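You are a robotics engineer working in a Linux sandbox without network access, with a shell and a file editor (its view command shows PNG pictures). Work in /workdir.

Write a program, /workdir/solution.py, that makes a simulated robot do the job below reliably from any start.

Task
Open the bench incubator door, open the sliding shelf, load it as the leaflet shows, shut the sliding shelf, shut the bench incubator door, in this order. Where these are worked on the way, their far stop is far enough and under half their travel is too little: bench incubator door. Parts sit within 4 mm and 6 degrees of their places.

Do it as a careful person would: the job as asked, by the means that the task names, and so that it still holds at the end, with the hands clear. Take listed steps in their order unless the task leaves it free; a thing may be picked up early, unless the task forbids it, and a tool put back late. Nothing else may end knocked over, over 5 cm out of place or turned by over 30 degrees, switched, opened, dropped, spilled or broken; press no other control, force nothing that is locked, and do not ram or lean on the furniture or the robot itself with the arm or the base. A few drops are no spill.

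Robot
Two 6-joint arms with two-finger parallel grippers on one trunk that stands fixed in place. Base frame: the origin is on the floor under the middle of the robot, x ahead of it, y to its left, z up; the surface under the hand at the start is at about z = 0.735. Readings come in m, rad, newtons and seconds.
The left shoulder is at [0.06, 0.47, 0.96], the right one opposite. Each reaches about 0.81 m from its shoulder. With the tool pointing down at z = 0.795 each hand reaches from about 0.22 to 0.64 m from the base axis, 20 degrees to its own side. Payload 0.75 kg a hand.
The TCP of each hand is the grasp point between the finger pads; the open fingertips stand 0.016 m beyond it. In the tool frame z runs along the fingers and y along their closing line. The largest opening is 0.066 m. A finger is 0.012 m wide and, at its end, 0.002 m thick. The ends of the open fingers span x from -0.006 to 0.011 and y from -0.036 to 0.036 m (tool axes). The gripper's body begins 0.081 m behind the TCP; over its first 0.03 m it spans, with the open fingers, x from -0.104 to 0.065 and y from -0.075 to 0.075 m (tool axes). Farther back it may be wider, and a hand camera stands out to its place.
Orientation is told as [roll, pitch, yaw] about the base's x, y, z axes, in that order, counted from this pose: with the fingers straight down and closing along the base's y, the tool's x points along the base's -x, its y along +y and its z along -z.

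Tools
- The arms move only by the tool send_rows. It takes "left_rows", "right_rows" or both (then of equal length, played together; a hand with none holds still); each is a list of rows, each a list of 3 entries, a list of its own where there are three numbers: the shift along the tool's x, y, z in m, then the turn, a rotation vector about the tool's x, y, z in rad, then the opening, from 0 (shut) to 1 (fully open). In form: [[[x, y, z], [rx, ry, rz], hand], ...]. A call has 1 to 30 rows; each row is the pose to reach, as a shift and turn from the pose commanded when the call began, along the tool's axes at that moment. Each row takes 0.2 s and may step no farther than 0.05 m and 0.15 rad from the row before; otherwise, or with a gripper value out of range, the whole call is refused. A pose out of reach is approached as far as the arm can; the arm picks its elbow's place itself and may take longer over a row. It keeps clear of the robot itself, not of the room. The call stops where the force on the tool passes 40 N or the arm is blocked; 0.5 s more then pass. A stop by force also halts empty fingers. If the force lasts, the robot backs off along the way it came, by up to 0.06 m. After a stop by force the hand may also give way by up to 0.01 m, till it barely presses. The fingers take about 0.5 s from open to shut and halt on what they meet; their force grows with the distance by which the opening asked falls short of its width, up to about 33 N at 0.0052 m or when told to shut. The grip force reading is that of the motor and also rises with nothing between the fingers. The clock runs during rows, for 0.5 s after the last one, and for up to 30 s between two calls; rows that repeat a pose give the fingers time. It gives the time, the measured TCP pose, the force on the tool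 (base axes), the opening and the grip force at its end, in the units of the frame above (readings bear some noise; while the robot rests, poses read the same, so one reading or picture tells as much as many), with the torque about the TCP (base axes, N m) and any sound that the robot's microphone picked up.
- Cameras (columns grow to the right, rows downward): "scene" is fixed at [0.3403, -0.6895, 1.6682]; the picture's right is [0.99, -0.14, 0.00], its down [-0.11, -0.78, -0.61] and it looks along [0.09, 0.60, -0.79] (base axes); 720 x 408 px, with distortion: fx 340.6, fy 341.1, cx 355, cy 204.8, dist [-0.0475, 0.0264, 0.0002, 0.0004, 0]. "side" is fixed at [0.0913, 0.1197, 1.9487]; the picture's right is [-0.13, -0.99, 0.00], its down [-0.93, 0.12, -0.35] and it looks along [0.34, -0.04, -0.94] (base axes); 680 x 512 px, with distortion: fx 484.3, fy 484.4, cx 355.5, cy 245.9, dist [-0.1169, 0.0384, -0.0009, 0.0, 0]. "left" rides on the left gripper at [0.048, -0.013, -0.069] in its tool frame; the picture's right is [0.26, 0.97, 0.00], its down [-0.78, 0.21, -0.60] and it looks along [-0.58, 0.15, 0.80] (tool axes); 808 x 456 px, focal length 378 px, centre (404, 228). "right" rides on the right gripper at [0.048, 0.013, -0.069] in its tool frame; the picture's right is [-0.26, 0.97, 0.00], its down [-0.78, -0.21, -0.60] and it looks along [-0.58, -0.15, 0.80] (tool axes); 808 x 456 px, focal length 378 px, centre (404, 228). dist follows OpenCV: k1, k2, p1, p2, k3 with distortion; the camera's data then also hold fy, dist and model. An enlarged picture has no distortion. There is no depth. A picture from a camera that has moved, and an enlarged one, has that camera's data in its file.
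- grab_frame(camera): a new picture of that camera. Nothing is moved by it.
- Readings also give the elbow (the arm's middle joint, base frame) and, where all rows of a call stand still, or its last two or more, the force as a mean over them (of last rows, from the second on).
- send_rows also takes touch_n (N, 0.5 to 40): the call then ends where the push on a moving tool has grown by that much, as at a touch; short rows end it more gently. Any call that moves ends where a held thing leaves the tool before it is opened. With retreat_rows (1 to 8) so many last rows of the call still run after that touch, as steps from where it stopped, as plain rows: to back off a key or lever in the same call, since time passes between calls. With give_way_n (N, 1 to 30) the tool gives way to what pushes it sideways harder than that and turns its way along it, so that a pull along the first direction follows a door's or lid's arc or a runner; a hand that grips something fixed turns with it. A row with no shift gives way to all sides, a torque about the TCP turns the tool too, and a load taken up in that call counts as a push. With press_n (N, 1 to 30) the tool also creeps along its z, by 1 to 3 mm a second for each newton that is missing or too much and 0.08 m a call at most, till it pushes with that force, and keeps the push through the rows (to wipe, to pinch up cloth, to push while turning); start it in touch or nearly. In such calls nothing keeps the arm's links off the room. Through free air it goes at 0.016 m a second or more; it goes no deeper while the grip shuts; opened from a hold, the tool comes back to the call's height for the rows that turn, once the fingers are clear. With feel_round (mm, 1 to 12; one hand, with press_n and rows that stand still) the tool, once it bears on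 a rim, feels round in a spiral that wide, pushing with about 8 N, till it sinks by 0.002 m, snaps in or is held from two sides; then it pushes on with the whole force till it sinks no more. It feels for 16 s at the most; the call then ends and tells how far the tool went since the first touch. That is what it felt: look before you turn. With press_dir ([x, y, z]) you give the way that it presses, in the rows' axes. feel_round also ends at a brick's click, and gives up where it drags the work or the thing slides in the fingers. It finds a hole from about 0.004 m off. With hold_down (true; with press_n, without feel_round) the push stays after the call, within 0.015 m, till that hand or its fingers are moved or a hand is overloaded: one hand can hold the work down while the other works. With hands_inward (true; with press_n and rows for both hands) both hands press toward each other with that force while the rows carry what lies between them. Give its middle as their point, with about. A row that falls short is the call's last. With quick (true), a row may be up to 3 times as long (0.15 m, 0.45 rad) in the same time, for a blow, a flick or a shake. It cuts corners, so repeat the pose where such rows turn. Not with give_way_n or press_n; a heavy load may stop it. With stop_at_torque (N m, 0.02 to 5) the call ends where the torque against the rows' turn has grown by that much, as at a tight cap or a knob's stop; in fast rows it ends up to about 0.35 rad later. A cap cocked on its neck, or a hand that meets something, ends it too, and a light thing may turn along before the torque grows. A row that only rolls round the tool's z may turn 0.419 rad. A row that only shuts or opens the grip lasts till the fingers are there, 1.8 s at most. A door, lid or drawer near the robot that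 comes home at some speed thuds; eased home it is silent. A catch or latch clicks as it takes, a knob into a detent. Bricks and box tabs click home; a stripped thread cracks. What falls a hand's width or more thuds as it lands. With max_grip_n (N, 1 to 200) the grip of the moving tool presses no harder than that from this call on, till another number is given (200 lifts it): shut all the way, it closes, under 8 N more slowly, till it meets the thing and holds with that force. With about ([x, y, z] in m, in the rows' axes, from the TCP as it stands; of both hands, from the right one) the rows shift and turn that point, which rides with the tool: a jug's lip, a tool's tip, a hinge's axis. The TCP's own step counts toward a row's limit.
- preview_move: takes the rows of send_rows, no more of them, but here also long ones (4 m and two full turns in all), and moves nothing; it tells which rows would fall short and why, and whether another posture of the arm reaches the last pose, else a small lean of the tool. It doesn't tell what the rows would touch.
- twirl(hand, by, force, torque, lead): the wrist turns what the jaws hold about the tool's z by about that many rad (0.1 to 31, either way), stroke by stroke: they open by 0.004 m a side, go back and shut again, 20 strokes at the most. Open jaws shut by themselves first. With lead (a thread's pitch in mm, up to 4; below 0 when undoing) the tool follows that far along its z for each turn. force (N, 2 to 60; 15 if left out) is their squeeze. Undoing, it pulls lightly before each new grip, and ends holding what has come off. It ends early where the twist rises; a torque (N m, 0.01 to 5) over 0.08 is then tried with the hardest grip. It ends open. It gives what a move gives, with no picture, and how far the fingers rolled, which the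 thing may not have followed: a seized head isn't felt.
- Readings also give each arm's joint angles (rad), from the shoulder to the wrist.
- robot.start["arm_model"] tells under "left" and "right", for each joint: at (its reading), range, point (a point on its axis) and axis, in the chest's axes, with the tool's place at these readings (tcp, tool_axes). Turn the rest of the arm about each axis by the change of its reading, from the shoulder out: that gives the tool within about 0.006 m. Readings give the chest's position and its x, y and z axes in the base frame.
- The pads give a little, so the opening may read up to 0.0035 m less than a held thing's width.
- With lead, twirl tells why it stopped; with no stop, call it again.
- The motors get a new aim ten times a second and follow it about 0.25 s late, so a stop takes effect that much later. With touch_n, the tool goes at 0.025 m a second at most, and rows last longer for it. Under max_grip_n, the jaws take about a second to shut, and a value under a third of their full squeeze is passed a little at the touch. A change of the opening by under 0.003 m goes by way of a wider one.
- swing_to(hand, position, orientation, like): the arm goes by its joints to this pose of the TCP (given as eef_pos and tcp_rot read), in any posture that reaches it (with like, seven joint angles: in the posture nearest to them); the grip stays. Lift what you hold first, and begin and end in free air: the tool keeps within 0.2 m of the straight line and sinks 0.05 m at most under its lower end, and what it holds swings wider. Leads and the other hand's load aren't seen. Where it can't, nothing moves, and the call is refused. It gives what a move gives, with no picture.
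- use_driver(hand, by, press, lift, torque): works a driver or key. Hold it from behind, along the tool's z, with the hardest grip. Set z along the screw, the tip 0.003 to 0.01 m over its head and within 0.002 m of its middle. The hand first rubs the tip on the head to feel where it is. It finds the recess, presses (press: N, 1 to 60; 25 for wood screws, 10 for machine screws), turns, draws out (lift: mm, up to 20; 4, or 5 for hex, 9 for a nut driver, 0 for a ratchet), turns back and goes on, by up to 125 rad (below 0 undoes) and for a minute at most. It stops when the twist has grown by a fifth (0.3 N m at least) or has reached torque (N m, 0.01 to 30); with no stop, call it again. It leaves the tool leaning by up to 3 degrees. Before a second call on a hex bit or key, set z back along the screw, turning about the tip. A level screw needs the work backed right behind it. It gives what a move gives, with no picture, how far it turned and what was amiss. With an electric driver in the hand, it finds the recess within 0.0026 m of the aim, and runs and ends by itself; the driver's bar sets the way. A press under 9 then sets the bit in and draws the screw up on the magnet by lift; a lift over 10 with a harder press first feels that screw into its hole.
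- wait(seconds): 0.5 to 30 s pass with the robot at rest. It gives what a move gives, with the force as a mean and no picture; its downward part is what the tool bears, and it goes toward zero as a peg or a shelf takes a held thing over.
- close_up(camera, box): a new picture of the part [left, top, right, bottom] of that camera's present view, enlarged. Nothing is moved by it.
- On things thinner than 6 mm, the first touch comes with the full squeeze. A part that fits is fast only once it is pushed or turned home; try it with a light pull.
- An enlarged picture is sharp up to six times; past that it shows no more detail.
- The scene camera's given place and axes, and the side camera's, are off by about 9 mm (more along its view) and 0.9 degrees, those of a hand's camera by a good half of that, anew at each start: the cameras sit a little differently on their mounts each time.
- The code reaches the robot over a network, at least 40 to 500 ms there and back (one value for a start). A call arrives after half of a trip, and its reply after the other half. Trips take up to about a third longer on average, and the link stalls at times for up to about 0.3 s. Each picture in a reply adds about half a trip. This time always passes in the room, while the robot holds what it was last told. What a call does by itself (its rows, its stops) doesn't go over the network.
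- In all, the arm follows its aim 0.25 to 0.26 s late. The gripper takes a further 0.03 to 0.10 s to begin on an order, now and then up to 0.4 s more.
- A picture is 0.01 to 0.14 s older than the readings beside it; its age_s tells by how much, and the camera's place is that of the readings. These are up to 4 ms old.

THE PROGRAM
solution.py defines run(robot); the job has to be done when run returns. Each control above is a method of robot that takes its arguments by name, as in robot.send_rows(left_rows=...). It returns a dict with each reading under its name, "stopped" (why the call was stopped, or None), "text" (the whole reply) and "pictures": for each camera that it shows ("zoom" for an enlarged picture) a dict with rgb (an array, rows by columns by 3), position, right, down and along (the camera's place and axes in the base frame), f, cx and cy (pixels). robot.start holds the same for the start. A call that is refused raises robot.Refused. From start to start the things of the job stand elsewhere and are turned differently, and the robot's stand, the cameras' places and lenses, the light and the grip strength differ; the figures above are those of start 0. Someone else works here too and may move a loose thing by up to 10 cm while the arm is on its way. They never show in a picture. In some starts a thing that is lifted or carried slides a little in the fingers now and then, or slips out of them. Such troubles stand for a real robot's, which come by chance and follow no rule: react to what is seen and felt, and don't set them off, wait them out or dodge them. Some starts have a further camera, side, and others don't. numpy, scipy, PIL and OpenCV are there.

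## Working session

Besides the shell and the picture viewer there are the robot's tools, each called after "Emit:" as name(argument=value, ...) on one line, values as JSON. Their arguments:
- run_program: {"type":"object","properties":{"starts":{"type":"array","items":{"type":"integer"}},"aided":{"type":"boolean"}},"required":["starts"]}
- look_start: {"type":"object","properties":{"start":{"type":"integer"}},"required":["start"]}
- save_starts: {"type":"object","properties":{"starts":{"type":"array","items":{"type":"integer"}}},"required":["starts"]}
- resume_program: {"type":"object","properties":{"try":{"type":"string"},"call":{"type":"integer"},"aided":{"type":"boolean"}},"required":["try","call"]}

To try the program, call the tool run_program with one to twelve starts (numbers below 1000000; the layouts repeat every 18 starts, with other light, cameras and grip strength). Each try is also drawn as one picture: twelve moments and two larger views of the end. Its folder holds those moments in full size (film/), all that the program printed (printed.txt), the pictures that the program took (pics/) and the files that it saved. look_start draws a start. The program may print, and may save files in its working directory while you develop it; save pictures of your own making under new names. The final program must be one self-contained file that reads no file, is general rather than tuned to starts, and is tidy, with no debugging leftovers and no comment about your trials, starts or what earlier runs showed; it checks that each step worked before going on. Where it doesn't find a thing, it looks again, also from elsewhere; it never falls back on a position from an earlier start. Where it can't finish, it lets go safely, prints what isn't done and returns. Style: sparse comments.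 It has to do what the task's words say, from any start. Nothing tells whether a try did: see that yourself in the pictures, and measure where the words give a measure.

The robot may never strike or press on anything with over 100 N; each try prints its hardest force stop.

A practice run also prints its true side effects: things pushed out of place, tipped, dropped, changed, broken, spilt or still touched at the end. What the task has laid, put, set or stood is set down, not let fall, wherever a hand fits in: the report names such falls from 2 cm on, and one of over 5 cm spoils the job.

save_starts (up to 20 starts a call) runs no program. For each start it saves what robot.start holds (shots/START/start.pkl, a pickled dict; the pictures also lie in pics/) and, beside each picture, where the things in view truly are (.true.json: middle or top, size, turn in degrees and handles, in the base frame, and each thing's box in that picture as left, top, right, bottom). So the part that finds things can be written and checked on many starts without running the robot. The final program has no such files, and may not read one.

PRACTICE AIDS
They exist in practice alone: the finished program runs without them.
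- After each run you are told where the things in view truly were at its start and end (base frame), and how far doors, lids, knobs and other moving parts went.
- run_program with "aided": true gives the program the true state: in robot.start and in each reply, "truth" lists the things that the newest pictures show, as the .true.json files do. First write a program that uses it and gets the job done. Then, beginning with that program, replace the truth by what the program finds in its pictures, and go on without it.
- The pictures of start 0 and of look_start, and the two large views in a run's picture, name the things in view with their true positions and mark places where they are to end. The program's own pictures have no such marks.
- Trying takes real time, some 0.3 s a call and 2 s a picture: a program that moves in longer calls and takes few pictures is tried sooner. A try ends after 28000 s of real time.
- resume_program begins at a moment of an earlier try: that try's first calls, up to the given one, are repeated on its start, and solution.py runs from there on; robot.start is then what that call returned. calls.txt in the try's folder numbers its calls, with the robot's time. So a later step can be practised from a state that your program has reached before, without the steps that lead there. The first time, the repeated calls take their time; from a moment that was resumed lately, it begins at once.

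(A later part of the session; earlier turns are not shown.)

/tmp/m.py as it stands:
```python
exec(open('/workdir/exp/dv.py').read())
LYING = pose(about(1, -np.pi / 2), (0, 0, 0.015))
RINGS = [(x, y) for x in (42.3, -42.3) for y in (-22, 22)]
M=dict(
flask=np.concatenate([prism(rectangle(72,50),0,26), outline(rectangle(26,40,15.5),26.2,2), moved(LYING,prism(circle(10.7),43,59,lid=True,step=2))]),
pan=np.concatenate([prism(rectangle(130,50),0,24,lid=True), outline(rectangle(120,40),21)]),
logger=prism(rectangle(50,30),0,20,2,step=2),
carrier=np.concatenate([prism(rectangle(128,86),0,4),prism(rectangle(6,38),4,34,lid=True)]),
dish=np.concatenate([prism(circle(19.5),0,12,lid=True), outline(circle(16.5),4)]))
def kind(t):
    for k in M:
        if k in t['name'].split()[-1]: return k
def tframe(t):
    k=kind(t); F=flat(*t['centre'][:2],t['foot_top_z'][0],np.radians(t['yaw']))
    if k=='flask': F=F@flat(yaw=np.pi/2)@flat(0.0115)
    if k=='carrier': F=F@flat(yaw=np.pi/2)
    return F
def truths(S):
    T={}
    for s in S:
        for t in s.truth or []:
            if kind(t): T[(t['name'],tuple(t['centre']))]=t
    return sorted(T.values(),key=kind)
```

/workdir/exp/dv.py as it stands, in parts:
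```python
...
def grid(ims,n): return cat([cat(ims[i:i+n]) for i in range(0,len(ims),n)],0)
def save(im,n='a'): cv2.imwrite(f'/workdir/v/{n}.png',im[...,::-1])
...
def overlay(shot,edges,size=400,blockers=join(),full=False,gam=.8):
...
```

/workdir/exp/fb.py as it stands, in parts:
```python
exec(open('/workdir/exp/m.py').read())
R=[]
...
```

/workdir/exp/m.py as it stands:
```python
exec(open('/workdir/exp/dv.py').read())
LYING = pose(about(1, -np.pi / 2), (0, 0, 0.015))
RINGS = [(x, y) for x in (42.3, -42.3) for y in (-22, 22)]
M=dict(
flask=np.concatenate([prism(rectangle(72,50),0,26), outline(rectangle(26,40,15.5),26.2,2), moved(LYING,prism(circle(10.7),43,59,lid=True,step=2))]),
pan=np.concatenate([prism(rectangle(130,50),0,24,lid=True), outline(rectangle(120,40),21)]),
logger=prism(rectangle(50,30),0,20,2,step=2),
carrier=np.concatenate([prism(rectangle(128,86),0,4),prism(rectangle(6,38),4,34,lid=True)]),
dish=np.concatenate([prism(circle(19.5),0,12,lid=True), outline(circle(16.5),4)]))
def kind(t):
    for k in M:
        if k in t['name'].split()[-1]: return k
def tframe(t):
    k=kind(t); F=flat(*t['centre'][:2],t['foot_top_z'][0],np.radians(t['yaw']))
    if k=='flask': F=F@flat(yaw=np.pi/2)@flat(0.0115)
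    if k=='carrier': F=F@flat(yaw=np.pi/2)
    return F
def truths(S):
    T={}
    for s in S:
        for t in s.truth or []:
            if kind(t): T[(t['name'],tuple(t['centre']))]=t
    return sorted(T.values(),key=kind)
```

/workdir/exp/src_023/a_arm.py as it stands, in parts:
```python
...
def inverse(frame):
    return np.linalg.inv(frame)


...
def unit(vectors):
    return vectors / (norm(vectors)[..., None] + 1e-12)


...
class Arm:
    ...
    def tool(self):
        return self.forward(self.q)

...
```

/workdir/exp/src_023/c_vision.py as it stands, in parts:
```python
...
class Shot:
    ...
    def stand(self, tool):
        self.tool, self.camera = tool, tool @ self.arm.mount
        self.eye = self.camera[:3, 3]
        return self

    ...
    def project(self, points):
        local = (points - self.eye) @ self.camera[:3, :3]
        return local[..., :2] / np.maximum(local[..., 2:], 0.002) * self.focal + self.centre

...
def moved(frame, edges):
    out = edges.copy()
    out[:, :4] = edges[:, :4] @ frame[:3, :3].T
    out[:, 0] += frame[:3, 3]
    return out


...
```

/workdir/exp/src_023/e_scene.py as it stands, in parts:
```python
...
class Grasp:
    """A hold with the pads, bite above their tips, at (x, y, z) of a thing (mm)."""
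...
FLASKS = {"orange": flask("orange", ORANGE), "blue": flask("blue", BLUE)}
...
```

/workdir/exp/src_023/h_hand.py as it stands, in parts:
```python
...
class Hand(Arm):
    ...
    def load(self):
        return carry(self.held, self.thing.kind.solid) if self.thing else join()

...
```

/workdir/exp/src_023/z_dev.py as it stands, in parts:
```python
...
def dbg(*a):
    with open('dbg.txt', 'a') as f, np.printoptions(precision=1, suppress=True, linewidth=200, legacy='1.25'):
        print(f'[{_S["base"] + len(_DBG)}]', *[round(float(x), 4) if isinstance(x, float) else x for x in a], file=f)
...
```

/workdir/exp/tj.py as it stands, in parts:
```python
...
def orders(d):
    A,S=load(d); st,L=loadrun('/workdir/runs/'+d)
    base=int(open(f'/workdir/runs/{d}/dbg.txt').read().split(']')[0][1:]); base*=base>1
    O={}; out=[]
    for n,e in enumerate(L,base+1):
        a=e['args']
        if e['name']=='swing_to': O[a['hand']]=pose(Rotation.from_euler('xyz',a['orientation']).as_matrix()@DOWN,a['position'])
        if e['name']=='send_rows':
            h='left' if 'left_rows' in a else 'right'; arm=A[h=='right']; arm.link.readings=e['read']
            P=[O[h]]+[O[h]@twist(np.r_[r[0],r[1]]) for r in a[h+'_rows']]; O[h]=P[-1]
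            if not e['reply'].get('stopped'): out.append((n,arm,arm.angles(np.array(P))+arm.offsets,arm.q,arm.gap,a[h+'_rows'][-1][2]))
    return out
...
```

View /workdir/v/a.png

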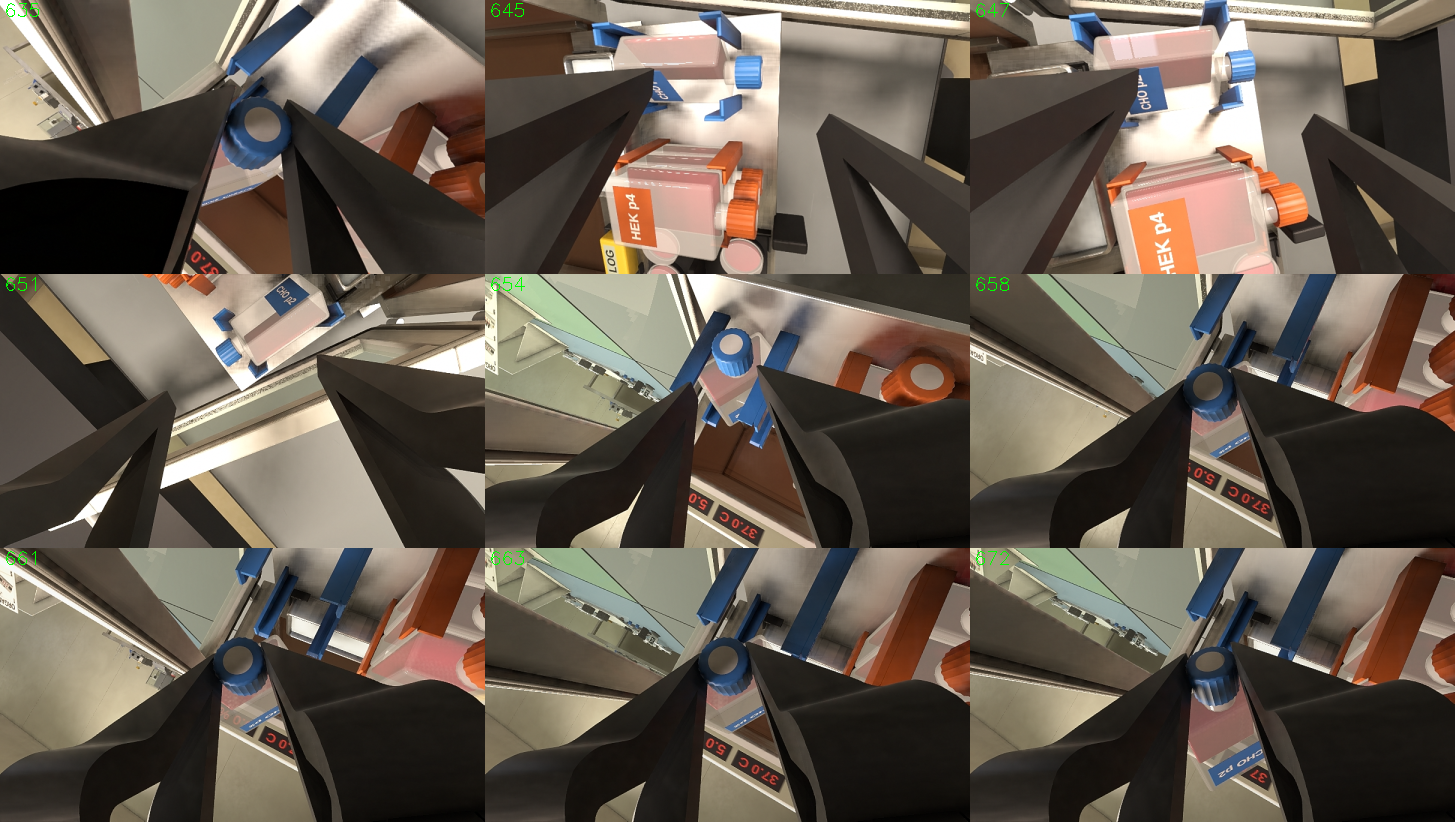

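```bash
cd /workdir; for s in 0 5 7 9; do echo "== $s"; ./lg 023_start$s | grep -v 'aim\|reach\| fit \|shelf\|gripped' | cut -c1-170 | awk '/STEP 15/{p=1} /STEP 18/{p=0} p' | sed 's/blue flask//; s/seat.*err/err/'; done
```

```text
== 0
[867] ==== STEP 15 loading one  t 1721.5 cpu 129
[867] MOVE  left 77 (21, -51, 15, -0.55, 0, 0.0, -0.55) [450.3 425.4] None
[880] load  0.56 60 [2.1 0.1 -0.7 0.3 -4.1 0.1] 0.0195 [-0.8, 2.1, 1.0] -0.7deg tilt0
[886] load  0.53 56 [-0.9 0.2 1.3 0.3 -136.2 1.1] 0.0195 [2.0, 2.9, 2.8] 3.6deg tilt1
[888] load  0.51 56 [-0.1 0.1 0.2 0.1 -2.7 0.7] 0.0195 [2.9, 2.3, 3.2] 3.3deg tilt7
[896] dipped 0.0605 [-0.2 -2.1 57.2]
[898] load  0.54 58 [0.8 -0.1 -0.7 0. -24.3 -0.7] 0.0193 [1.5, 1.3, -0.9] 0.8deg tilt2
[906] dipped 0.0605 [1.1 1.2 48.4]
[907] lowered [1. 0.7 -0.5]
[915] CHECK 0.69 341 [-0.6 -0. 0.5 -11. -12.2 6.6] [1.1, 0.9, -0.6] -0.5deg tilt0 err [0.4 0.6 -0.4] 0.8893
[916] ==== STEP 16 loading one  t 1831.8 cpu 134
[916] MOVE  left 41 (21, -51, 15, -0.35, 0, 0.0, -0.45) [343.2 365.7] None
[927] load  0.53 66 [-0.5 0.4 0.7 -1.2 -16.7 -10.3] 0.0192 [-0.3, 1.2, 1.0] -0.3deg tilt0
[932] load  0.57 65 [0. -0.1 0.1 -0.2 -1.5 -1.6] 0.0192 [1.2, 0.8, -0.3] 0.4deg tilt1
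[936] load  0.66 66 [-0.1 -0.1 0.2 -0.2 -1. -1.1] 0.0192 [0.7, 0.8, -1.0] 0.1deg tilt1
[940] dipped 0.0345 [-0. -0.5 30.6]
[941] lowered [0.5 0.4 -1.5]
[949] CHECK 0.6 336 [-0.8 -0.4 1.5 -1.7 -9.5 8.2] [0.6, 1.0, -0.5] 0.4deg tilt0 err [-0.4 -0.3 -0.1] 0.3702
[950] ==== STEP 17 loading one  t 1900.5 cpu 137
[950] MOVE  left 13 (21, -51, 15, 0, 0, 0.0, -0.3) [465.7 356.8] None
[962] load  0.62 73 [-2.6 0.4 0.9 1.1 -10.7 -6.2] 0.0195 [0.2, 1.6, 1.1] -0.4deg tilt0
[968] load  0.61 76 [-0.1 -0.2 0.2 0.2 -2.6 -1.4] 0.0195 [1.1, 0.9, -1.3] 0.0deg tilt1
[972] load  0.57 76 [-0. -0.1 -0. 0. 0.4 -0.7] 0.0195 [1.1, 0.5, -1.1] 0.0deg tilt1
[977] dipped 0.0085 [0.5 0.5 -1.9]
[985] CHECK 0.67 366 [0.6 -0.6 1.6 -13.6 -20.3 4.7] [1.0, 0.6, -0.7] 0.3deg tilt0 err [1. -0.7 -0.4] 0.3658
[997] REPLY ['stopped in row 2 (left hand): the force on the tool passed its limit at 40 N (the readings are from after the stop); the commanded pose is now the measured 
[1001] !!!! RETRY the left arm was stopped: stopped in row 2 (left hand): the force on the tool passed its limit at 40 N (the readings are from after the stop); the comma
[1004] ==== STEP 19 shutting the door t 2001.7 cpu 140
[1013] door [58.1 58.2] [-7.9, -20.8, -0.1]
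[1019] see door 0.6 70 [58.2 58.1] [58.2, -0.0]
[1025] REPLY ['heard: click']
[1025] door [1.5 0.5] [-16.9, 14.4, -2.3]
[1026] door [0.8 0.] [-8.2, 6.0, 4.0]
[1027] door [0.1 -0.] [-21.3, 14.3, -0.7]
[1028] door [-0.6 -0.] [-32.0, 19.0, 2.1]
[1029] REPLY ['stopped in row 3 (left hand): the force on the tool passed its limit at 40 N (the readings are from after the stop); the commanded pose is now the measured
[1036] see door 0.88 102 [-0. 0.1] [-0.0, -0.0]
[1036] !!!! RETRY the left arm was stopped: stopped in row 3 (left hand): the force on the tool passed its limit at 40 N (the readings are from after the stop); the comma
[1042] door [1.5 1.1] [22.5, -13.1, -0.8]
[1043] door [0.8 0.4] [-18.2, 13.8, -4.6]
[1044] door [0.1 0.1] [-23.5, 15.5, -3.2]
[1045] door [-0.6 0.1] [-24.4, 15.5, -1.1]
[1046] door [-1.3 0.1] [-31.6, 20.1, -1.3]
[1052] see door 0.88 104 [0.1 0.2] [-0.0, -0.0]
[1053] ==== STEP 20 clearing the hands t 2090.8 cpu 142
[1057] ==== STEP 21 END t 2098.0 cpu 142
[1057] cpu 141.603 MB 248
== 5
[961] ==== STEP 15 loading one  t 1999.5 cpu 146
[961] MOVE  left 64 (21, -51, 15, -0.45, 0, 0.0, -0.55) [460.9 404.9] None
[973] load  0.58 23 [0.4 -0. 0.5 0. 7.5 0.] 0.0194 [1.4, -2.7, -1.4] 0.7deg tilt0
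[978] load  0.52 22 [0. 0. 0.1 -0. 8.6 0.] 0.0193 [1.6, -1.2, -0.6] 0.5deg tilt1
[980] load  0.5 22 [-0.2 -0. 0.1 -0. 3.8 0.] 0.0193 [1.4, -1.6, -1.7] 0.7deg tilt1
[986] dipped 0.0605 [0.4 0.6 52.4]
[987] lowered [0.6 0.4 -0.1]
[995] CHECK 0.68 298 [-1. 0.5 0.6 7.4 -1.5 1.1] [-0.8, -1.9, -0.3] 0.3deg tilt0 err [-0.1 0.7 0.3] 0.356
[996] ==== STEP 16 loading one  t 2072.5 cpu 150
[996] MOVE  left 48 (21, -51, 15, -0.2, 0, 0.0, -0.45) [458. 306.7] None
[1008] load  0.64 29 [-0.8 -0.1 0.4 -0. 21. -0.3] 0.0194 [0.9, -3.7, -2.5] -1.1deg tilt1
[1014] load  0.59 29 [-0.1 0.1 0.2 0. 5.2 -0.1] 0.0194 [0.8, -2.3, -1.6] -1.3deg tilt1
[1016] load  0.58 28 [-0. 0. 0.1 -0. 8.7 -0.2] 0.0194 [0.4, -2.2, -1.2] -1.4deg tilt1
[1021] dipped 0.0345 [0.1 -0.3 27.]
[1022] lowered [1.4 -1.2 -0.8]
[1030] CHECK 0.61 308 [-2.1 1. 1.3 12.1 2.3 17.4] [-0.1, -1.2, 0.0] 0.1deg tilt0 err [-0.7 -0.8 0.6] 0.9309
[1031] ==== STEP 17 loading one  t 2140.2 cpu 153
[1031] MOVE  left 20 (21, -51, 15, 0, 0, 0.0, -0.45) [344.5 307.7] None
[1041] load  0.74 45 [-1.8 0. -0.1 -0.4 6.1 1.4] 0.0196 [0.8, -2.0, -0.7] 0.0deg tilt0
[1046] load  0.76 38 [-1.3 0. 0.3 -0.1 80.6 0.4] 0.0196 [0.9, -1.3, -0.8] 0.0deg tilt4
[1049] load  0.6 38 [-0.1 0. 0.1 0. 0.8 -0.2] 0.0196 [0.3, -1.9, -0.2] -0.1deg tilt1
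[1054] dipped 0.0085 [-0.1 -0.3 0.6]
[1062] CHECK 0.65 354 [-0.4 0.4 0.4 -0.2 -2.3 1.5] [-0.5, -1.3, 0.1] 0.0deg tilt0 err [-0.1 -0.7 0.7] 0.9062
[1088] ==== STEP 19 shutting the door t 2243.8 cpu 156
[1096] door [49.2 49.1] [-11.6, -21.6, -0.2]
[1102] see door 0.62 153 [49.1 48.7] [48.9, -0.0, 7.0]
[1110] door [1.5 1.9] [-18.2, 12.0, -10.3]
[1111] door [0.8 1.5] [-15.8, 8.4, -8.5]
[1112] REPLY ['heard: click']
[1112] door [0.1 0.3] [-18.4, 11.0, -9.6]
[1113] door [-0.6 -0.2] [-21.1, 12.1, -9.1]
[1114] door [-1.3 -0.2] [-24.7, 14.0, -6.9]
[1120] see door 0.75 107 [-0.2 -0.] [-0.0, -0.0]
[1121] ==== STEP 20 clearing the hands t 2313.3 cpu 156
[1125] ==== STEP 21 END t 2320.8 cpu 156
[1125] cpu 156.3917 MB 241
== 7
[687] ==== STEP 15 loading one  t 1411.2 cpu 129
[687] MOVE  left 92 (21, -51, 15, -0.55, 0, 0.0, -0.55) [465.1 355.5] None
[698] load  0.59 27 [-0.2 0.1 -0.7 -0. -0.4 -0.1] 0.0193 [-0.3, 0.2, -0.3] -0.1deg tilt1
[703] load  0.48 27 [0. -0. -0. -0.1 -9.2 -0.1] 0.0193 [0.1, -0.8, -0.8] 0.5deg tilt0
[705] load  0.55 27 [-0.1 0.1 0.1 -0. 7.8 -0.1] 0.0193 [0.2, -0.1, -1.1] 0.2deg tilt1
[709] dipped 0.0605 [1.1 0.3 57.4]
[711] load  0.53 27 [-0. -0. 0. -0. 0.9 -0.1] 0.0193 [-0.4, -0.3, -0.9] -0.7deg tilt0
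[714] dipped 0.0605 [-0.2 1.8 49.3]
[715] lowered [1.2 1.4 -0.7]
[723] CHECK 0.66 302 [-0.1 -0.9 0.7 1.9 -14.3 5.2] [0.1, -0.6, -0.7] -0.1deg tilt0 err [0.8 -0.2 -0.2] 0.8553
[724] ==== STEP 16 loading one  t 1498.2 cpu 139
[724] MOVE  left 44 (50, 8, 14, 0, 0, 0.0, 0.0) [333.9 365.1] (([265., 150.]), -1.57)
[733] load  0.86 87 [0.4 0. 0.9 -0.1 -0.8 0.2] 0.0489 [-1.5, -0.4, 0.7] -0.0deg tilt0
[737] load  0.82 87 [0. -0. -0.2 0.1 1.5 1.2] 0.0489 [-0.1, 0.2, -0.5] -0.2deg tilt0
[739] down -0.4322
[742] MOVE  left 22 (21, -51, 15, -0.35, 0, 0.0, -0.3) [263.5 149.9] None
[753] load  0.65 46 [-0.2 0.2 0.2 0. 11.6 -0.1] 0.0195 [0.9, -0.4, -1.0] 0.8deg tilt1
[757] load  0.68 46 [-0.1 0. 0.4 0. -5. -0.1] 0.0195 [0.2, 0.3, -1.8] 0.1deg tilt2
[759] load  0.67 46 [-0.1 0.1 0.2 0. -1.6 0.] 0.0195 [-0.3, 0.3, -1.8] 0.4deg tilt1
[762] dipped 0.0345 [0.2 1.7 22.8]
[763] lowered [1.8 1.1 -1.4]
[771] CHECK 0.62 362 [-0.8 -1.4 1.2 -4. 1.2 -10.1] [-0.5, 0.1, -0.9] -0.1deg tilt0 err [0.9 -0.3 -0.2] -0.1693
[772] ==== STEP 17 loading one  t 1587.9 cpu 150
[772] MOVE  left 39 (21, -51, 15, -0.2, 1, 0.0, 0) [457.8 454.] None
[782] load  0.34 50 [-0.8 -0.3 -0.8 -0.2 27.9 0.6] 0.0195 [-0.2, -0.8, 1.9] 0.8deg tilt0
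[782] !!!! RETRY the hand has no room to set the  down as it is held
[785] load  0.4 49 [0.1 -0.1 -0.5 -0.4 -16.2 1.8] 0.0195 [-0.6, -1.1, 1.8] 0.5deg tilt1
[788] load  0.28 48 [-0.3 -0.1 -0.1 -0.5 -0. 1.2] 0.0195 [-1.6, -0.1, 1.6] 0.7deg tilt1
[790] down 0.9999
[803] MOVE  left 21 (21, -51, 15, -0.55, 1, 0.0, -0.3) [416.8 624.5] None
[813] load  0.29 56 [-0.2 -0.3 0.9 0.2 -103.8 0.1] 0.0196 [0.7, -1.2, -4.0] -3.6deg tilt0
[818] load  0.3 57 [0. -0.3 -0.2 1.8 -108.7 -0.8] 0.0197 [-1.5, -1.5, -3.4] -2.5deg tilt1
[820] load  0.32 58 [0. -0.6 -0.8 1.8 -106.6 -1.1] 0.0197 [-2.3, -1.6, -2.9] -2.8deg tilt1
[826] dipped 0.0085 [0.2 1.1 -0.1]
[832] MISSES?  0.26 121 [-0.1 0. 0.2] [-1.8, -0.0, -4.3] -2.2deg tilt7
[834] MISSES?  0.32 185 [-0. 0.1 0.1] [-1.8, -0.0, -4.3] -2.2deg tilt7
[834] CHECK 0.57 297 [3.3 -0.4 3.9 -34.4 -103.1 39.] [0.2, -0.5, -1.7] 0.0deg tilt7 err [2.1 -0.2 0.9] 7.7423
[834] MOVE  left 19 (21, -51, 15, -0.35, 0, 0.0, -0.3) [417.2 -47.8] None
[844] load  0.63 52 [-2.1 0.1 1. -0.1 -44.8 -0.2] 0.0196 [-0.5, -0.8, -0.2] -0.9deg tilt7
[847] load  0.63 52 [-0.1 0. 0.2 -0.1 0.3 -0.1] 0.0196 [-0.1, -0.6, 0.3] -0.6deg tilt3
[849] load  0.58 51 [-0.1 0. 0.1 -0. -1. 0.2] 0.0196 [-0.0, -0.8, -0.5] -0.6deg tilt3
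[853] dipped 0.0085 [0.8 0.6 1.1]
[861] CHECK 0.68 343 [-0.5 -1.2 -0.6 -23.1 -1.6 3.1] [-0.2, -0.1, -0.5] 0.1deg tilt0 err [0.7 -0.4 0.5] 0.6164
[875] ==== STEP 19 shutting the door t 1782.8 cpu 160
[881] door [59.9 59.8] [-7.2, -20.5, -4.6]
[889] see door 0.56 78 [59.8 59.5] [59.8, -0.0, 7.0]
[895] door [1.5 1.] [-17.0, 12.2, -3.2]
[896] REPLY ['heard: click']
[896] door [0.8 0.3] [-17.5, 11.5, -4.5]
[897] door [0.1 0.] [-19.8, 12.0, -3.3]
[898] door [-0.6 -0.] [-24.6, 14.7, -1.9]
[899] door [-1.3 -0.1] [-28.7, 15.9, 0.0]
[905] see door 0.86 105 [-0.1 0.2] [-0.0, -0.0]
[906] ==== STEP 20 clearing the hands t 1854.7 cpu 161
[910] ==== STEP 21 END t 1861.8 cpu 161
[910] cpu 160.6162 MB 241
== 9
[725] ==== STEP 15 loading one  t 1654.3 cpu 123
[725] MOVE  left 76 (21, -51, 15, -0.35, 0, 0.0, -0.45) [459.3 456.2] None
[735] load  0.68 54 [-0.4 0.1 0.1 -0.2 -11.4 -2.6] 0.0194 [2.9, -0.3, -1.8] 0.2deg tilt0
[740] load  0.69 54 [0.1 -0. 0. 0.1 0.6 0.2] 0.0194 [0.5, 0.7, 0.4] -0.2deg tilt0
[742] load  0.63 54 [-0.2 0.1 0.2 0.1 -1.1 0.3] 0.0194 [1.1, 1.0, -0.4] 0.4deg tilt0
[745] dipped 0.0605 [-0.4 1.5 49.5]
[746] lowered [0. 0.9 0.]
[754] CHECK 0.68 308 [-0.8 -0.2 0.6 10.4 -1.7 -11.7] [-1.0, 0.6, 0.7] 0.0deg tilt0 err [-0.6 0.9 0.8] 1.2002
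[755] ==== STEP 16 loading one  t 1726.2 cpu 128
[755] MOVE  left 40 (21, -51, 15, -0.35, 0, 0.0, -0.45) [343.9 382.8] None
[769] load  0.71 59 [-0.8 0.1 0.3 -0.3 -2.5 -2.8] 0.0192 [2.3, -0.5, -0.9] -0.5deg tilt0
[775] load  0.7 59 [0. 0. 0.1 0. -0.3 -0.4] 0.0192 [0.4, 1.1, 0.8] -0.0deg tilt0
[777] load  0.64 59 [-0.2 0.1 0.2 0. -1.1 0.1] 0.0192 [0.6, 0.7, 0.2] -0.4deg tilt0
[779] dipped 0.0345 [0.8 1.2 25.4]
[780] lowered [1.2 0.2 -0.2]
[788] CHECK 0.7 338 [-1.2 -0.7 1.2 -2.6 6.9 -3.3] [-1.2, 0.4, 1.1] -0.1deg tilt0 err [0.4 -0.5 1.3] 1.5473
[789] ==== STEP 17 loading one  t 1802.9 cpu 132
[789] MOVE  left 14 (21, -51, 15, 0, 0, 0.0, -0.3) [463. 353.] None
[800] load  0.67 65 [0.5 0.1 -0.2 -0. 0.3 -0.1] 0.0193 [0.9, -0.1, -1.4] -0.4deg tilt0
[806] load  0.55 65 [-0.1 0. 0.2 -0. -1.5 -0.1] 0.0193 [0.1, 1.3, 0.9] 0.0deg tilt0
[808] load  0.56 64 [-0. -0. 0. 0. -0.1 -0.3] 0.0193 [0.4, 0.6, 0.3] -0.4deg tilt0
[816] dipped 0.0085 [1.3 0.6 0.7]
[824] CHECK 0.66 339 [-1. -0.6 0.8 -12.5 2.4 1.9] [-0.6, 0.9, 1.4] 0.2deg tilt0 err [0.3 -0. 1.7] 1.9019
[841] ==== STEP 19 shutting the door t 1920.0 cpu 136
[847] door [59.9 59.8] [-0.4, 0.3, 3.7]
[853] see door 0.8 78 [59.8 60.] [59.9, -0.0, 7.0]
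[860] REPLY ['heard: click']
[860] door [1.5 0.7] [-15.2, 10.3, -5.8]
[861] door [0.8 0.5] [-15.6, 9.1, -7.1]
[862] door [0.1 0.2] [-18.7, 11.1, -4.7]
[863] door [-0.6 0.1] [-29.3, 15.0, -4.0]
[864] REPLY ['stopped in row 3 (left hand): the force on the tool passed its limit at 40 N (the readings are from after the stop); the commanded pose is now the measured 
[871] see door 0.76 110 [0.1 -0.] [-0.0, -0.0]
[871] !!!! RETRY the left arm was stopped: stopped in row 3 (left hand): the force on the tool passed its limit at 40 N (the readings are from after the stop); the comman
[877] door [1.5 1.2] [20.2, -11.6, -1.2]
[878] door [0.8 0.3] [-15.6, 11.6, -3.9]
[879] door [0.1 -0.] [-21.0, 12.6, -1.7]
[880] door [-0.6 -0.] [-25.4, 15.3, -1.7]
[881] door [-1.3 -0.1] [-28.6, 16.5, 0.4]
[888] see door 0.58 67 [-0.1 -0.1] [-0.0, -0.0]
[889] ==== STEP 20 clearing the hands t 2020.0 cpu 137
[893] ==== STEP 21 END t 2028.1 cpu 138
[893] cpu 137.51 MB 244
```

```bash
cd /workdir; cat > exp/pm.py <<'E'
# pm.py scale cols RUN:call,call ... : montage of pictures
exec(open('/workdir/exp/m.py').read())
k=float(sys.argv[1]); ims=[]
for a in sys.argv[3:]:
    d,cs=a.split(':'); A,S=load(d)
    base=int(open(glob.glob(f'/workdir/runs/{d}/dbg.txt')[0]).read().split(']')[0][1:]); base*=base>1
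    for c in map(int,cs.split(',')):
        s=[s for s in S if s.call+base<=c][-1]
        ims.append(cv2.putText(cv2.resize(s.rgb,None,fx=k,fy=k,interpolation=cv2.INTER_AREA),f'{d[9:]}:{s.call+base}',(4,16),0,.6,(0,255,0)))
save(grid(ims,int(sys.argv[2])))
E
python3 exp/pm.py .6 3 023_start2:612,620,525 023_start0:880,888 023_start9:735,800 023_start7:782,813
```

```text
(no output)
```

View /workdir/v/a.png

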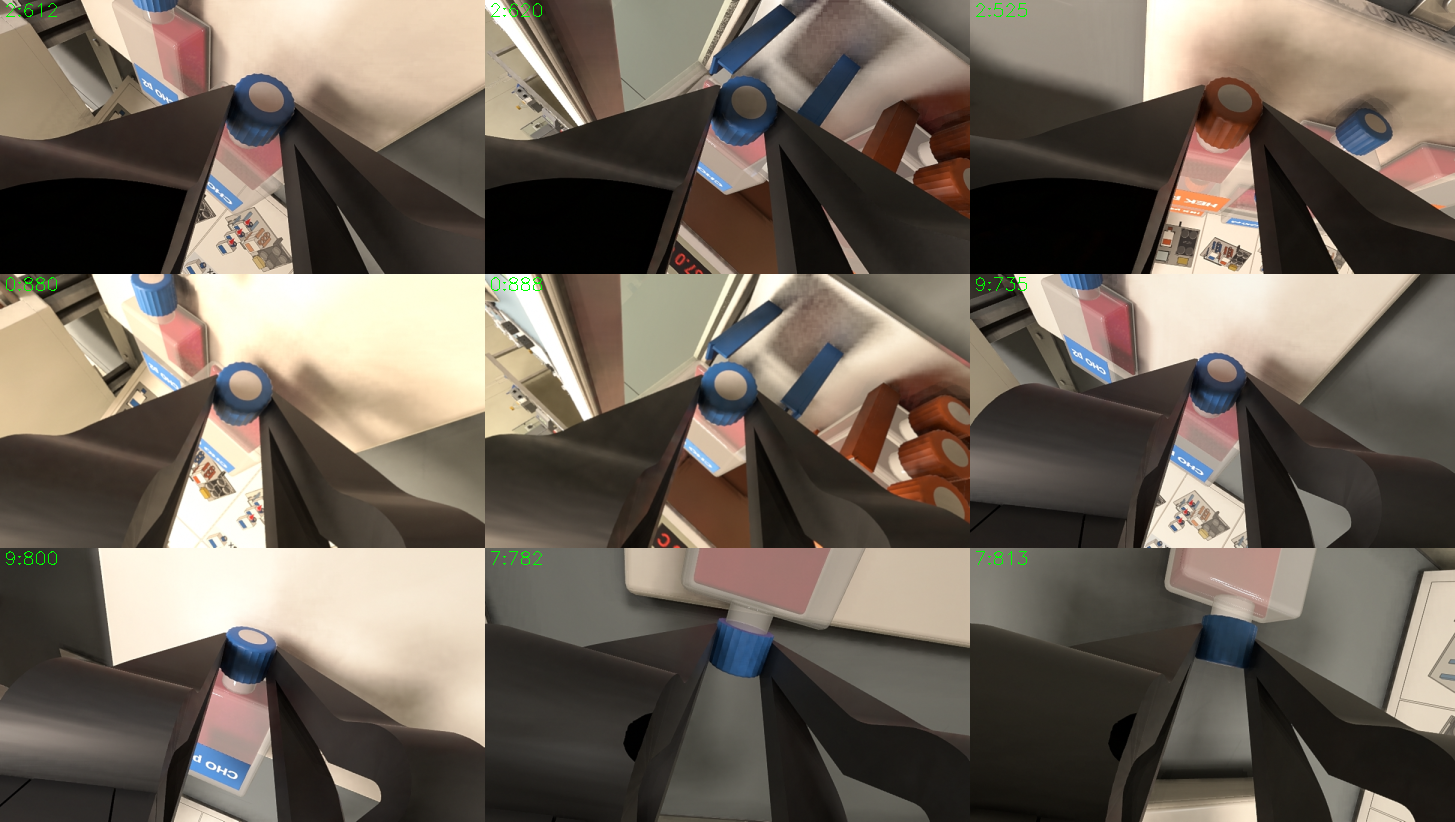

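```bash
cd /workdir; cat > exp/o1.py <<'E'
exec(open('/workdir/exp/m.py').read())
ims=[]
for d,c,p,r,k in (('2',612,-.45,-.55,'blue'),('2',525,-.35,0,'orange'),('0',886,-.55,-.55,'blue'),('5',973,-.45,-.55,'blue'),('7',703,-.55,-.55,'blue'),('9',740,-.35,-.45,'blue')):
    A,S=load('023_start'+d); s=[s for s in S if s.call==c][0]
    g=Grasp(21,-51,14.7,p,0,roll=r,bite=4.5)
    s.rgb=s.rgb.copy(); b=cv2.morphologyEx(s.free,cv2.MORPH_GRADIENT,np.ones((3,3))); s.rgb[b>0]=(255,0,255)
    ims.append(overlay(s,moved(s.tool@inverse(g.tool),FLASKS[k].edges),808,full=True)[60:420,200:640])
    print(d,s.arm.mount[:3,3]*1e3,s.focal,s.gap)
save(grid(ims,3))
E
python3 exp/o1.py
```

```text
2 [ 41.31 -15.79 -58.62] 377.8 0.0196
2 [ 41.31 -15.79 -58.62] 377.8 0.0197
0 [ 52.24 -11.91 -65.63] 377.8 0.0195
5 [ 43.99 -16.79 -69.4 ] 377.8 0.0194
7 [ 41.03 -14.39 -67.79] 377.8 0.0193
9 [ 48.74 -14.4  -74.14] 377.8 0.0194
```

View /workdir/v/a.png

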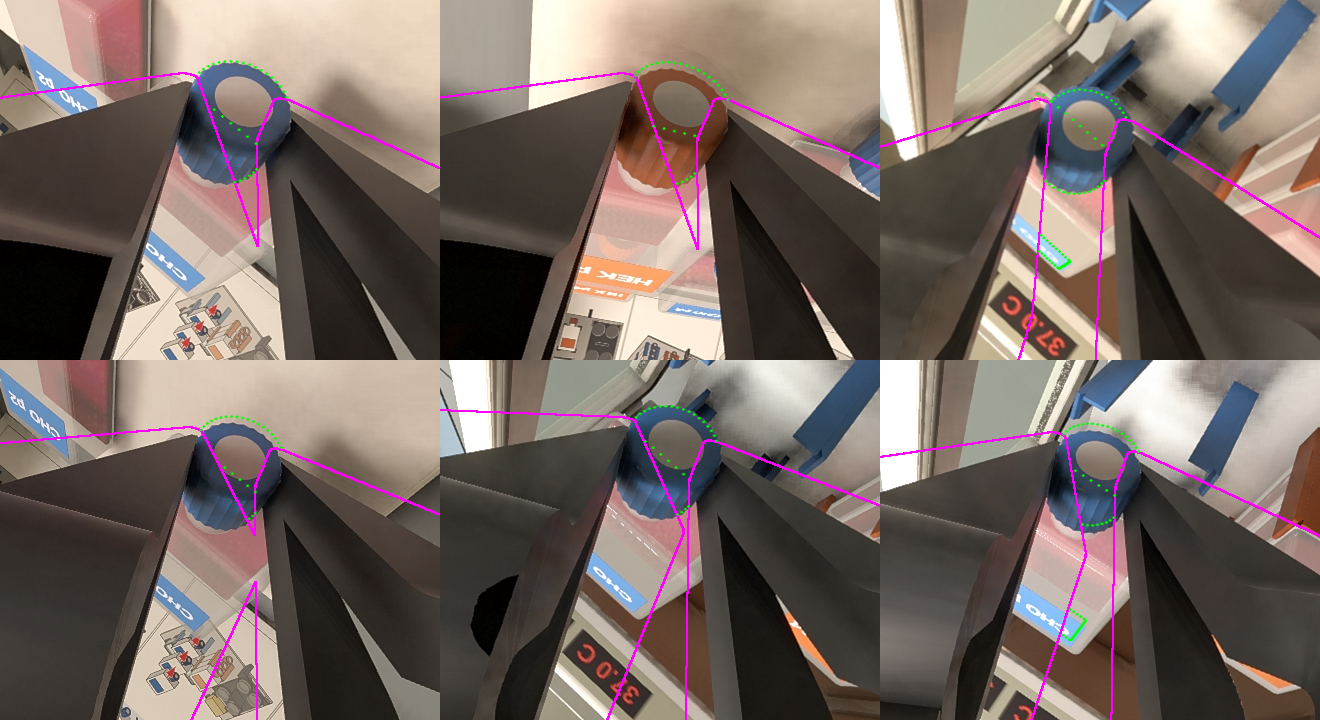

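```bash
cd /workdir; cat > exp/o2.py <<'E'
exec(open('/workdir/exp/m.py').read())
from scipy.optimize import minimize
P=[]
rng=np.random.default_rng(0)
for d in '01235789':
    A,S=load('023_start'+d)
    for a in A:
      for lo,hi in((0,.004),(.004,.008),(.018,.021),(.035,.039),(.047,.051),(.064,.07)):
        G=[s for s in S if lo<s.gap<hi and s.arm is a]
        for i in rng.permutation(len(G))[:2]:
            s=G[i]; s.stand(np.eye(4)); g=np.log(cv2.cvtColor(s.rgb,cv2.COLOR_RGB2GRAY).astype(np.float32)+20)
            s.g=g; P.append(s)
    del S
print(len(P)); pickle.dump([(s.rgb,s.gap,s.camera,s.arm.side) for s in P],open('exp/fing.pkl','wb'))
def score(p,w,sel,z=(12,-30),sign=1):
    t=np.linspace(0,1,40)[:,None]; L=(np.array([p[0],p[1],z[0]])*(1-t)+np.array([p[2],p[3],z[1]])*t)/1e3; tot=[]
    for s in P:
        for side in(1,-1):
            if not sel(s,side): continue
            u=s.project((L+[0,s.gap/2,0])*[1,side,1]); o=s.project((L+[.001*sign,s.gap/2-.001*(sign>0),0])*[1,side,1])-u
            n=unit(u[-1]-u[0])[::-1]*[1,-1]; n=n*np.sign(o.mean(0)@n)
            ok=((u>8)&(u<[800,448])).all(1); u=u[ok].astype(np.float32)
            if not len(u): continue
            f=lambda k: cv2.remap(s.g,(u[:,0]+n[0]*k).astype(np.float32)[None],(u[:,1]+n[1]*k).astype(np.float32)[None],1)[0]
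            tot.append(np.mean([np.tanh(2*(f(k)-f(-k))) for k in np.linspace(w/3,w,3)],0))
    return np.concatenate(tot).mean()
for name,sel in(('all',lambda s,k:True),('near',lambda s,k:k!=s.arm.side),('far',lambda s,k:k==s.arm.side),('near small',lambda s,k:k!=s.arm.side and s.gap<.03)):
    best=max(([9,1,x,y] for x in range(4,24,3) for y in range(0,24,3)),key=lambda p:score(p,14,sel))
    for w in(10,4,2):
        r=minimize(lambda p:-score(p,w,sel),best,method='Nelder-Mead',options=dict(initial_simplex=np.vstack([best,best+np.eye(4)*w/5]),maxfev=120)); best=r.x
    print(name,best,-r.fun,flush=True)
E
OMP_NUM_THREADS=1 python3 exp/o2.py
```

```text
141
all [ 9.27  2.86 17.39 22.22] 0.553727924823761
near [ 9.55  2.4  16.94 23.05] 0.5483219027519226
far [ 9.04  3.28 17.67 21.43] 0.5727178454399109
near small [ 9.89  1.99 16.62 23.34] 0.3616276681423187
```

```bash
cd /workdir; cat > exp/o3.py <<'E'
exec(open('/workdir/exp/m.py').read())
P=pickle.load(open('exp/fing.pkl','rb'))
H=np.array([(-1.7,0,16.4),(8.5,0,16.4),(-23,5,-52),(-23,32,-52),(21.6,32,-52)])/1e3
ims=[]
for lo,hi in((0,.004),(.004,.008),(.018,.021),(.035,.039),(.047,.051),(.064,.07)):
  G=[p for p in P if lo<p[1]<hi]
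  for rgb,gap,cam,side in (G[1],G[-2]):
    rgb=(255*(rgb/255)**.6).astype(np.uint8)
    for k in(1,-1):
        l=((H+[0,gap/2,0])*[1,k,1]-cam[:3,3])@cam[:3,:3]; u=l[:,:2]/l[:,2:]*377.8+[403.5,227.5]
        cv2.polylines(rgb,[cv2.convexHull(u.astype(np.int32))],True,(255,0,255),1)
    ims.append(cv2.resize(rgb,None,fx=.55,fy=.55,interpolation=cv2.INTER_AREA))
save(grid(ims,3))
E
python3 exp/o3.py
```

```text
(no output)
```

View /workdir/v/a.png

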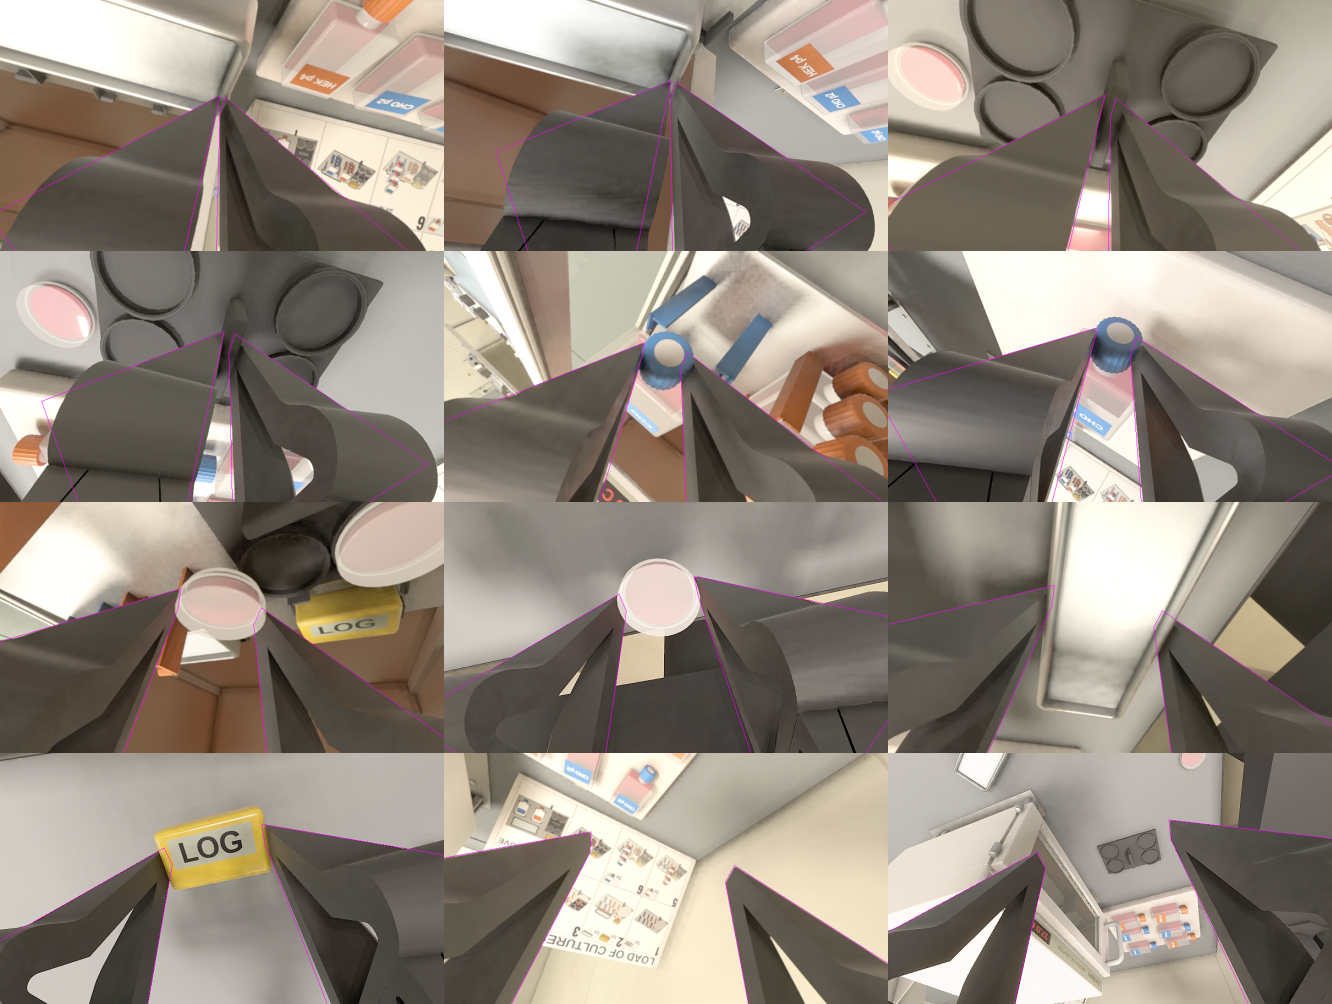

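```bash
cd /workdir; ./lg 023_start5 | grep -v 'aim\|reach\| fit \|shelf\|gripped' | cut -c1-190 | awk '/STEP 7/{p=1} /STEP 12/{p=0} p' | sed 's/ dish//; s/0.0deg //g' | awk '!/load/ || /tilt[3-9]|tilt[1-9][0-9]/ || NR%3==0' | head -100
```

```text
[317] MOVE carrier left 0 (6, 0, 20, 0, 0, 1.6, 0.0) [416.7 550.8] None
[327] load carrier 0.65 43 [1.1 -0.1 3.6 0.9 -8.6 -0.] 0.0052 [1.8, -2.8, 0.6] 0.2deg tilt0
[340] dipped 0.006 [-0.5 0. 1.6]
[349] CHECK 0.66 283 [-0.6 0.5 -2.1 42.7 -17.1 1.4] [-0.3, -1.9, -1.4] -0.1deg tilt0 seat [0.9, -1.8, -0.9] tilt0 err [-1.2 0.2 -0.5] 2.0428
[350] MOVE right 46 (38.5, 0, 10, 0, 0, 0.0, 0.0) [315.9 -226.3] (([245., 25.]), 0.0)
[368] down 0.7803
[371] MOVE left 12 (38.5, 0, 10, 0.15, 0, 0.0, 0.0) [245. 24.7] None
[390] load 0.39 81 [0.3 -0. -0.5 -0.4 8.3 -0.1] 0.0373 [0.3, -2.0, -1.1] tilt2
[395] dipped 0.0032 [0.3 0. 2.4]
[397] load 0.39 81 [0. 0. -0. -0.2 -0.2 -0.] 0.0373 [0.4, -1.7, -0.6] tilt1
[401] dipped 0.0032 [0.2 -0.1 2.5]
[405] dipped 0.0032 [0.3 -0.4 2.5]
[412] dipped 0.0032 [0. -0.5 2.]
[414] load 0.39 81 [0. 0. -0. -0.2 -1.7 -0.] 0.0373 [0.9, -2.5, -0.3] tilt1
[416] dipped 0.0032 [0. 0.4 4.5]
[421] dipped 0.0032 [0.6 -0.9 2.2]
[421] !!!! RETRY the does not go into its place
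[426] REPLY ['heard: thud', 'stopped in row 15 (left hand): the held thing left the tool; the commanded pose is now the measured one']
[426] !!!! RETRY the left arm was stopped: stopped in row 15 (left hand): the held thing left the tool; the commanded pose is now the measured one
[450] SEEK [335.4 137.7] 4 [(([289.7, 135.9, 734.9]), 0.58, 321, '[-0.5, -1.8, -0.1] tilt0')]
[450] MOVE left 16 (38.5, 0, 11, -0.45, 0, 0.0, 0.0) [289.7 135.9] None
[467] load 0.37 87 [0.2 0. -0.4 -0.1 7.9 0.1] 0.0372 [0.7, -2.1, -0.6] tilt1
[472] dipped 0.0032 [-0. 0. 3.2]
[479] dipped 0.0032 [-0.3 -0.1 0.5]
[488] CHECK 0.55 196 [-1.1 -0.8 -0.9 26.9 9.1 -0.] [0.4, -2.0, -1.1] tilt0 seat [1.7, -1.0, -0.5] tilt0 err [-1.3 -1. -0.6] -0.1579
[489] MOVE right 70 (38.5, 0, 10, 0, 0, 0.0, 0.0) [438.4 -250.3] (([235., -25.]), 0.0)
[508] down 0.3771
[511] MOVE left 37 (38.5, 0, 11, -0.45, 0, 0.0, 0.0) [234.7 -25.9] None
[528] load 0.6 89 [0.1 -0.1 -0. 0.9 -0.7 -0.5] 0.0373 [0.6, -2.5, -0.9] tilt0
[535] dipped 0.0032 [-0.3 -0. -1.]
[545] CHECK 0.73 196 [-0.8 -0.8 0.1 -3.7 4.6 0.] [-0.2, -1.6, -1.4] tilt0 seat [1.1, -1.5, -0.5] tilt0 err [-1.2 -0.1 -1.] -0.6102
[546] MOVE right 15 (38.5, 0, 11, 0.45, 0, 0.0, 0.0) [550.3 -418.1] None
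[558] load 0.61 83 [1.1 -0.1 -0.7 0.4 20.4 0.2] 0.0375 [-0.7, -0.1, 0.0] tilt0
[571] dipped 0.0032 [0.5 0.1 4.1]
[579] dipped 0.0032 [0.7 -0.4 3.9]
[581] load 0.46 84 [0. 0. -0.1 -0.1 -5.4 -0.1] 0.0375 [0.5, -0.4, -0.3] tilt1
[586] dipped 0.0032 [1.7 0.9 3.7]
[591] dipped 0.0032 [1.1 1.8 2.3]
[593] MISSES? orange flask 0.29 92 [-0.1 -0.2 0.2] [-0.3, -1.5, -0.4] -tilt0
[596] dipped 0.0032 [1.3 0.4 2.3]
[600] dipped 0.0032 [0.6 0.6 4.1]
[600] !!!! RETRY the does not go into its place
[611] down 0.2402
[623] MOVE right 18 (38.5, 0, 11, 0.45, 0, 0.0, 0.0) [348.6 -253.] None
[641] load 0.46 85 [0.1 0.2 -0.2 -0.3 -22.4 -0.1] 0.0373 [1.2, 0.2, 0.1] tilt0
[650] dipped 0.0032 [1.8 -0.2 2.]
[652] load 0.43 85 [0.1 0. -0.1 -0.1 -8.2 -0.1] 0.0373 [0.8, -0.8, -0.4] tilt1
[655] dipped 0.0032 [1.9 -0. 2.2]
[658] MISSES? orange flask 0.3 84 [-0.1 -0.2 0.2] [-0.3, -1.5, -0.4] -tilt0
[658] load 0.44 85 [0. 0. -0. -0.2 -2.5 -0.1] 0.0373 [1.7, -0.1, -0.1] tilt1
[661] dipped 0.0032 [0.8 0.7 5.]
[666] dipped 0.0032 [0.4 -0.2 2.]
[671] dipped 0.0032 [0.2 0.6 4.8]
[673] load 0.45 84 [-0. -0. -0. -0.1 -5.1 -0.1] 0.0372 [1.3, 0.2, -0.7] tilt0
[678] dipped 0.0032 [1.6 1. 2.7]
[678] !!!! RETRY the does not go into its place
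[682] load 0.46 84 [0. -0. 0. -0.1 -2.6 -0.1] 0.0372 [0.9, -0.5, -0.9] tilt1
[690] down 0.2227
[701] MOVE right 13 (38.5, 0, 11, 0.45, 0, 0.0, 0.0) [376.6 -198.3] None
[724] load 0.46 86 [-0. -0. 0.1 -0. -2.2 -0.] 0.0374 [0.8, -0.2, -0.9] tilt2
[728] dipped 0.0032 [1.4 -0.3 0.5]
[736] CHECK 0.71 196 [0.7 0.5 -2.9 -2.4 -1.3 0.] [0.8, -0.1, -1.3] tilt0 seat [-0.1, 0.7, -0.5] tilt0 err [0.8 -0.8 -0.8] -0.5984
[737] ==== STEP 11 loading one t 1558.3 cpu 129
[737] MOVE right 39 (38.5, 0, 11, 0.45, 0, 0.0, 0.0) [277. -173.4] None
[753] load 0.44 86 [-2. 0.1 2.8 0. -8.5 0.] 0.0371 [1.5, -0.5, -0.2] tilt0
[762] dipped 0.0032 [0.6 2.3 4.3]
[765] load 0.42 86 [-0.1 -0. 0.1 0.1 11.3 0.1] 0.0371 [1.9, -0.4, -0.7] tilt1
[769] dipped 0.0032 [1.1 -0.9 0.6]
[777] CHECK 0.67 196 [0.1 -0.8 -0.4 -4.7 -15.1 0.] [1.9, 0.3, -0.3] tilt0 seat [1.9, 1.2, -0.5] tilt0 err [0. -0.9 0.2] 0.5431
```

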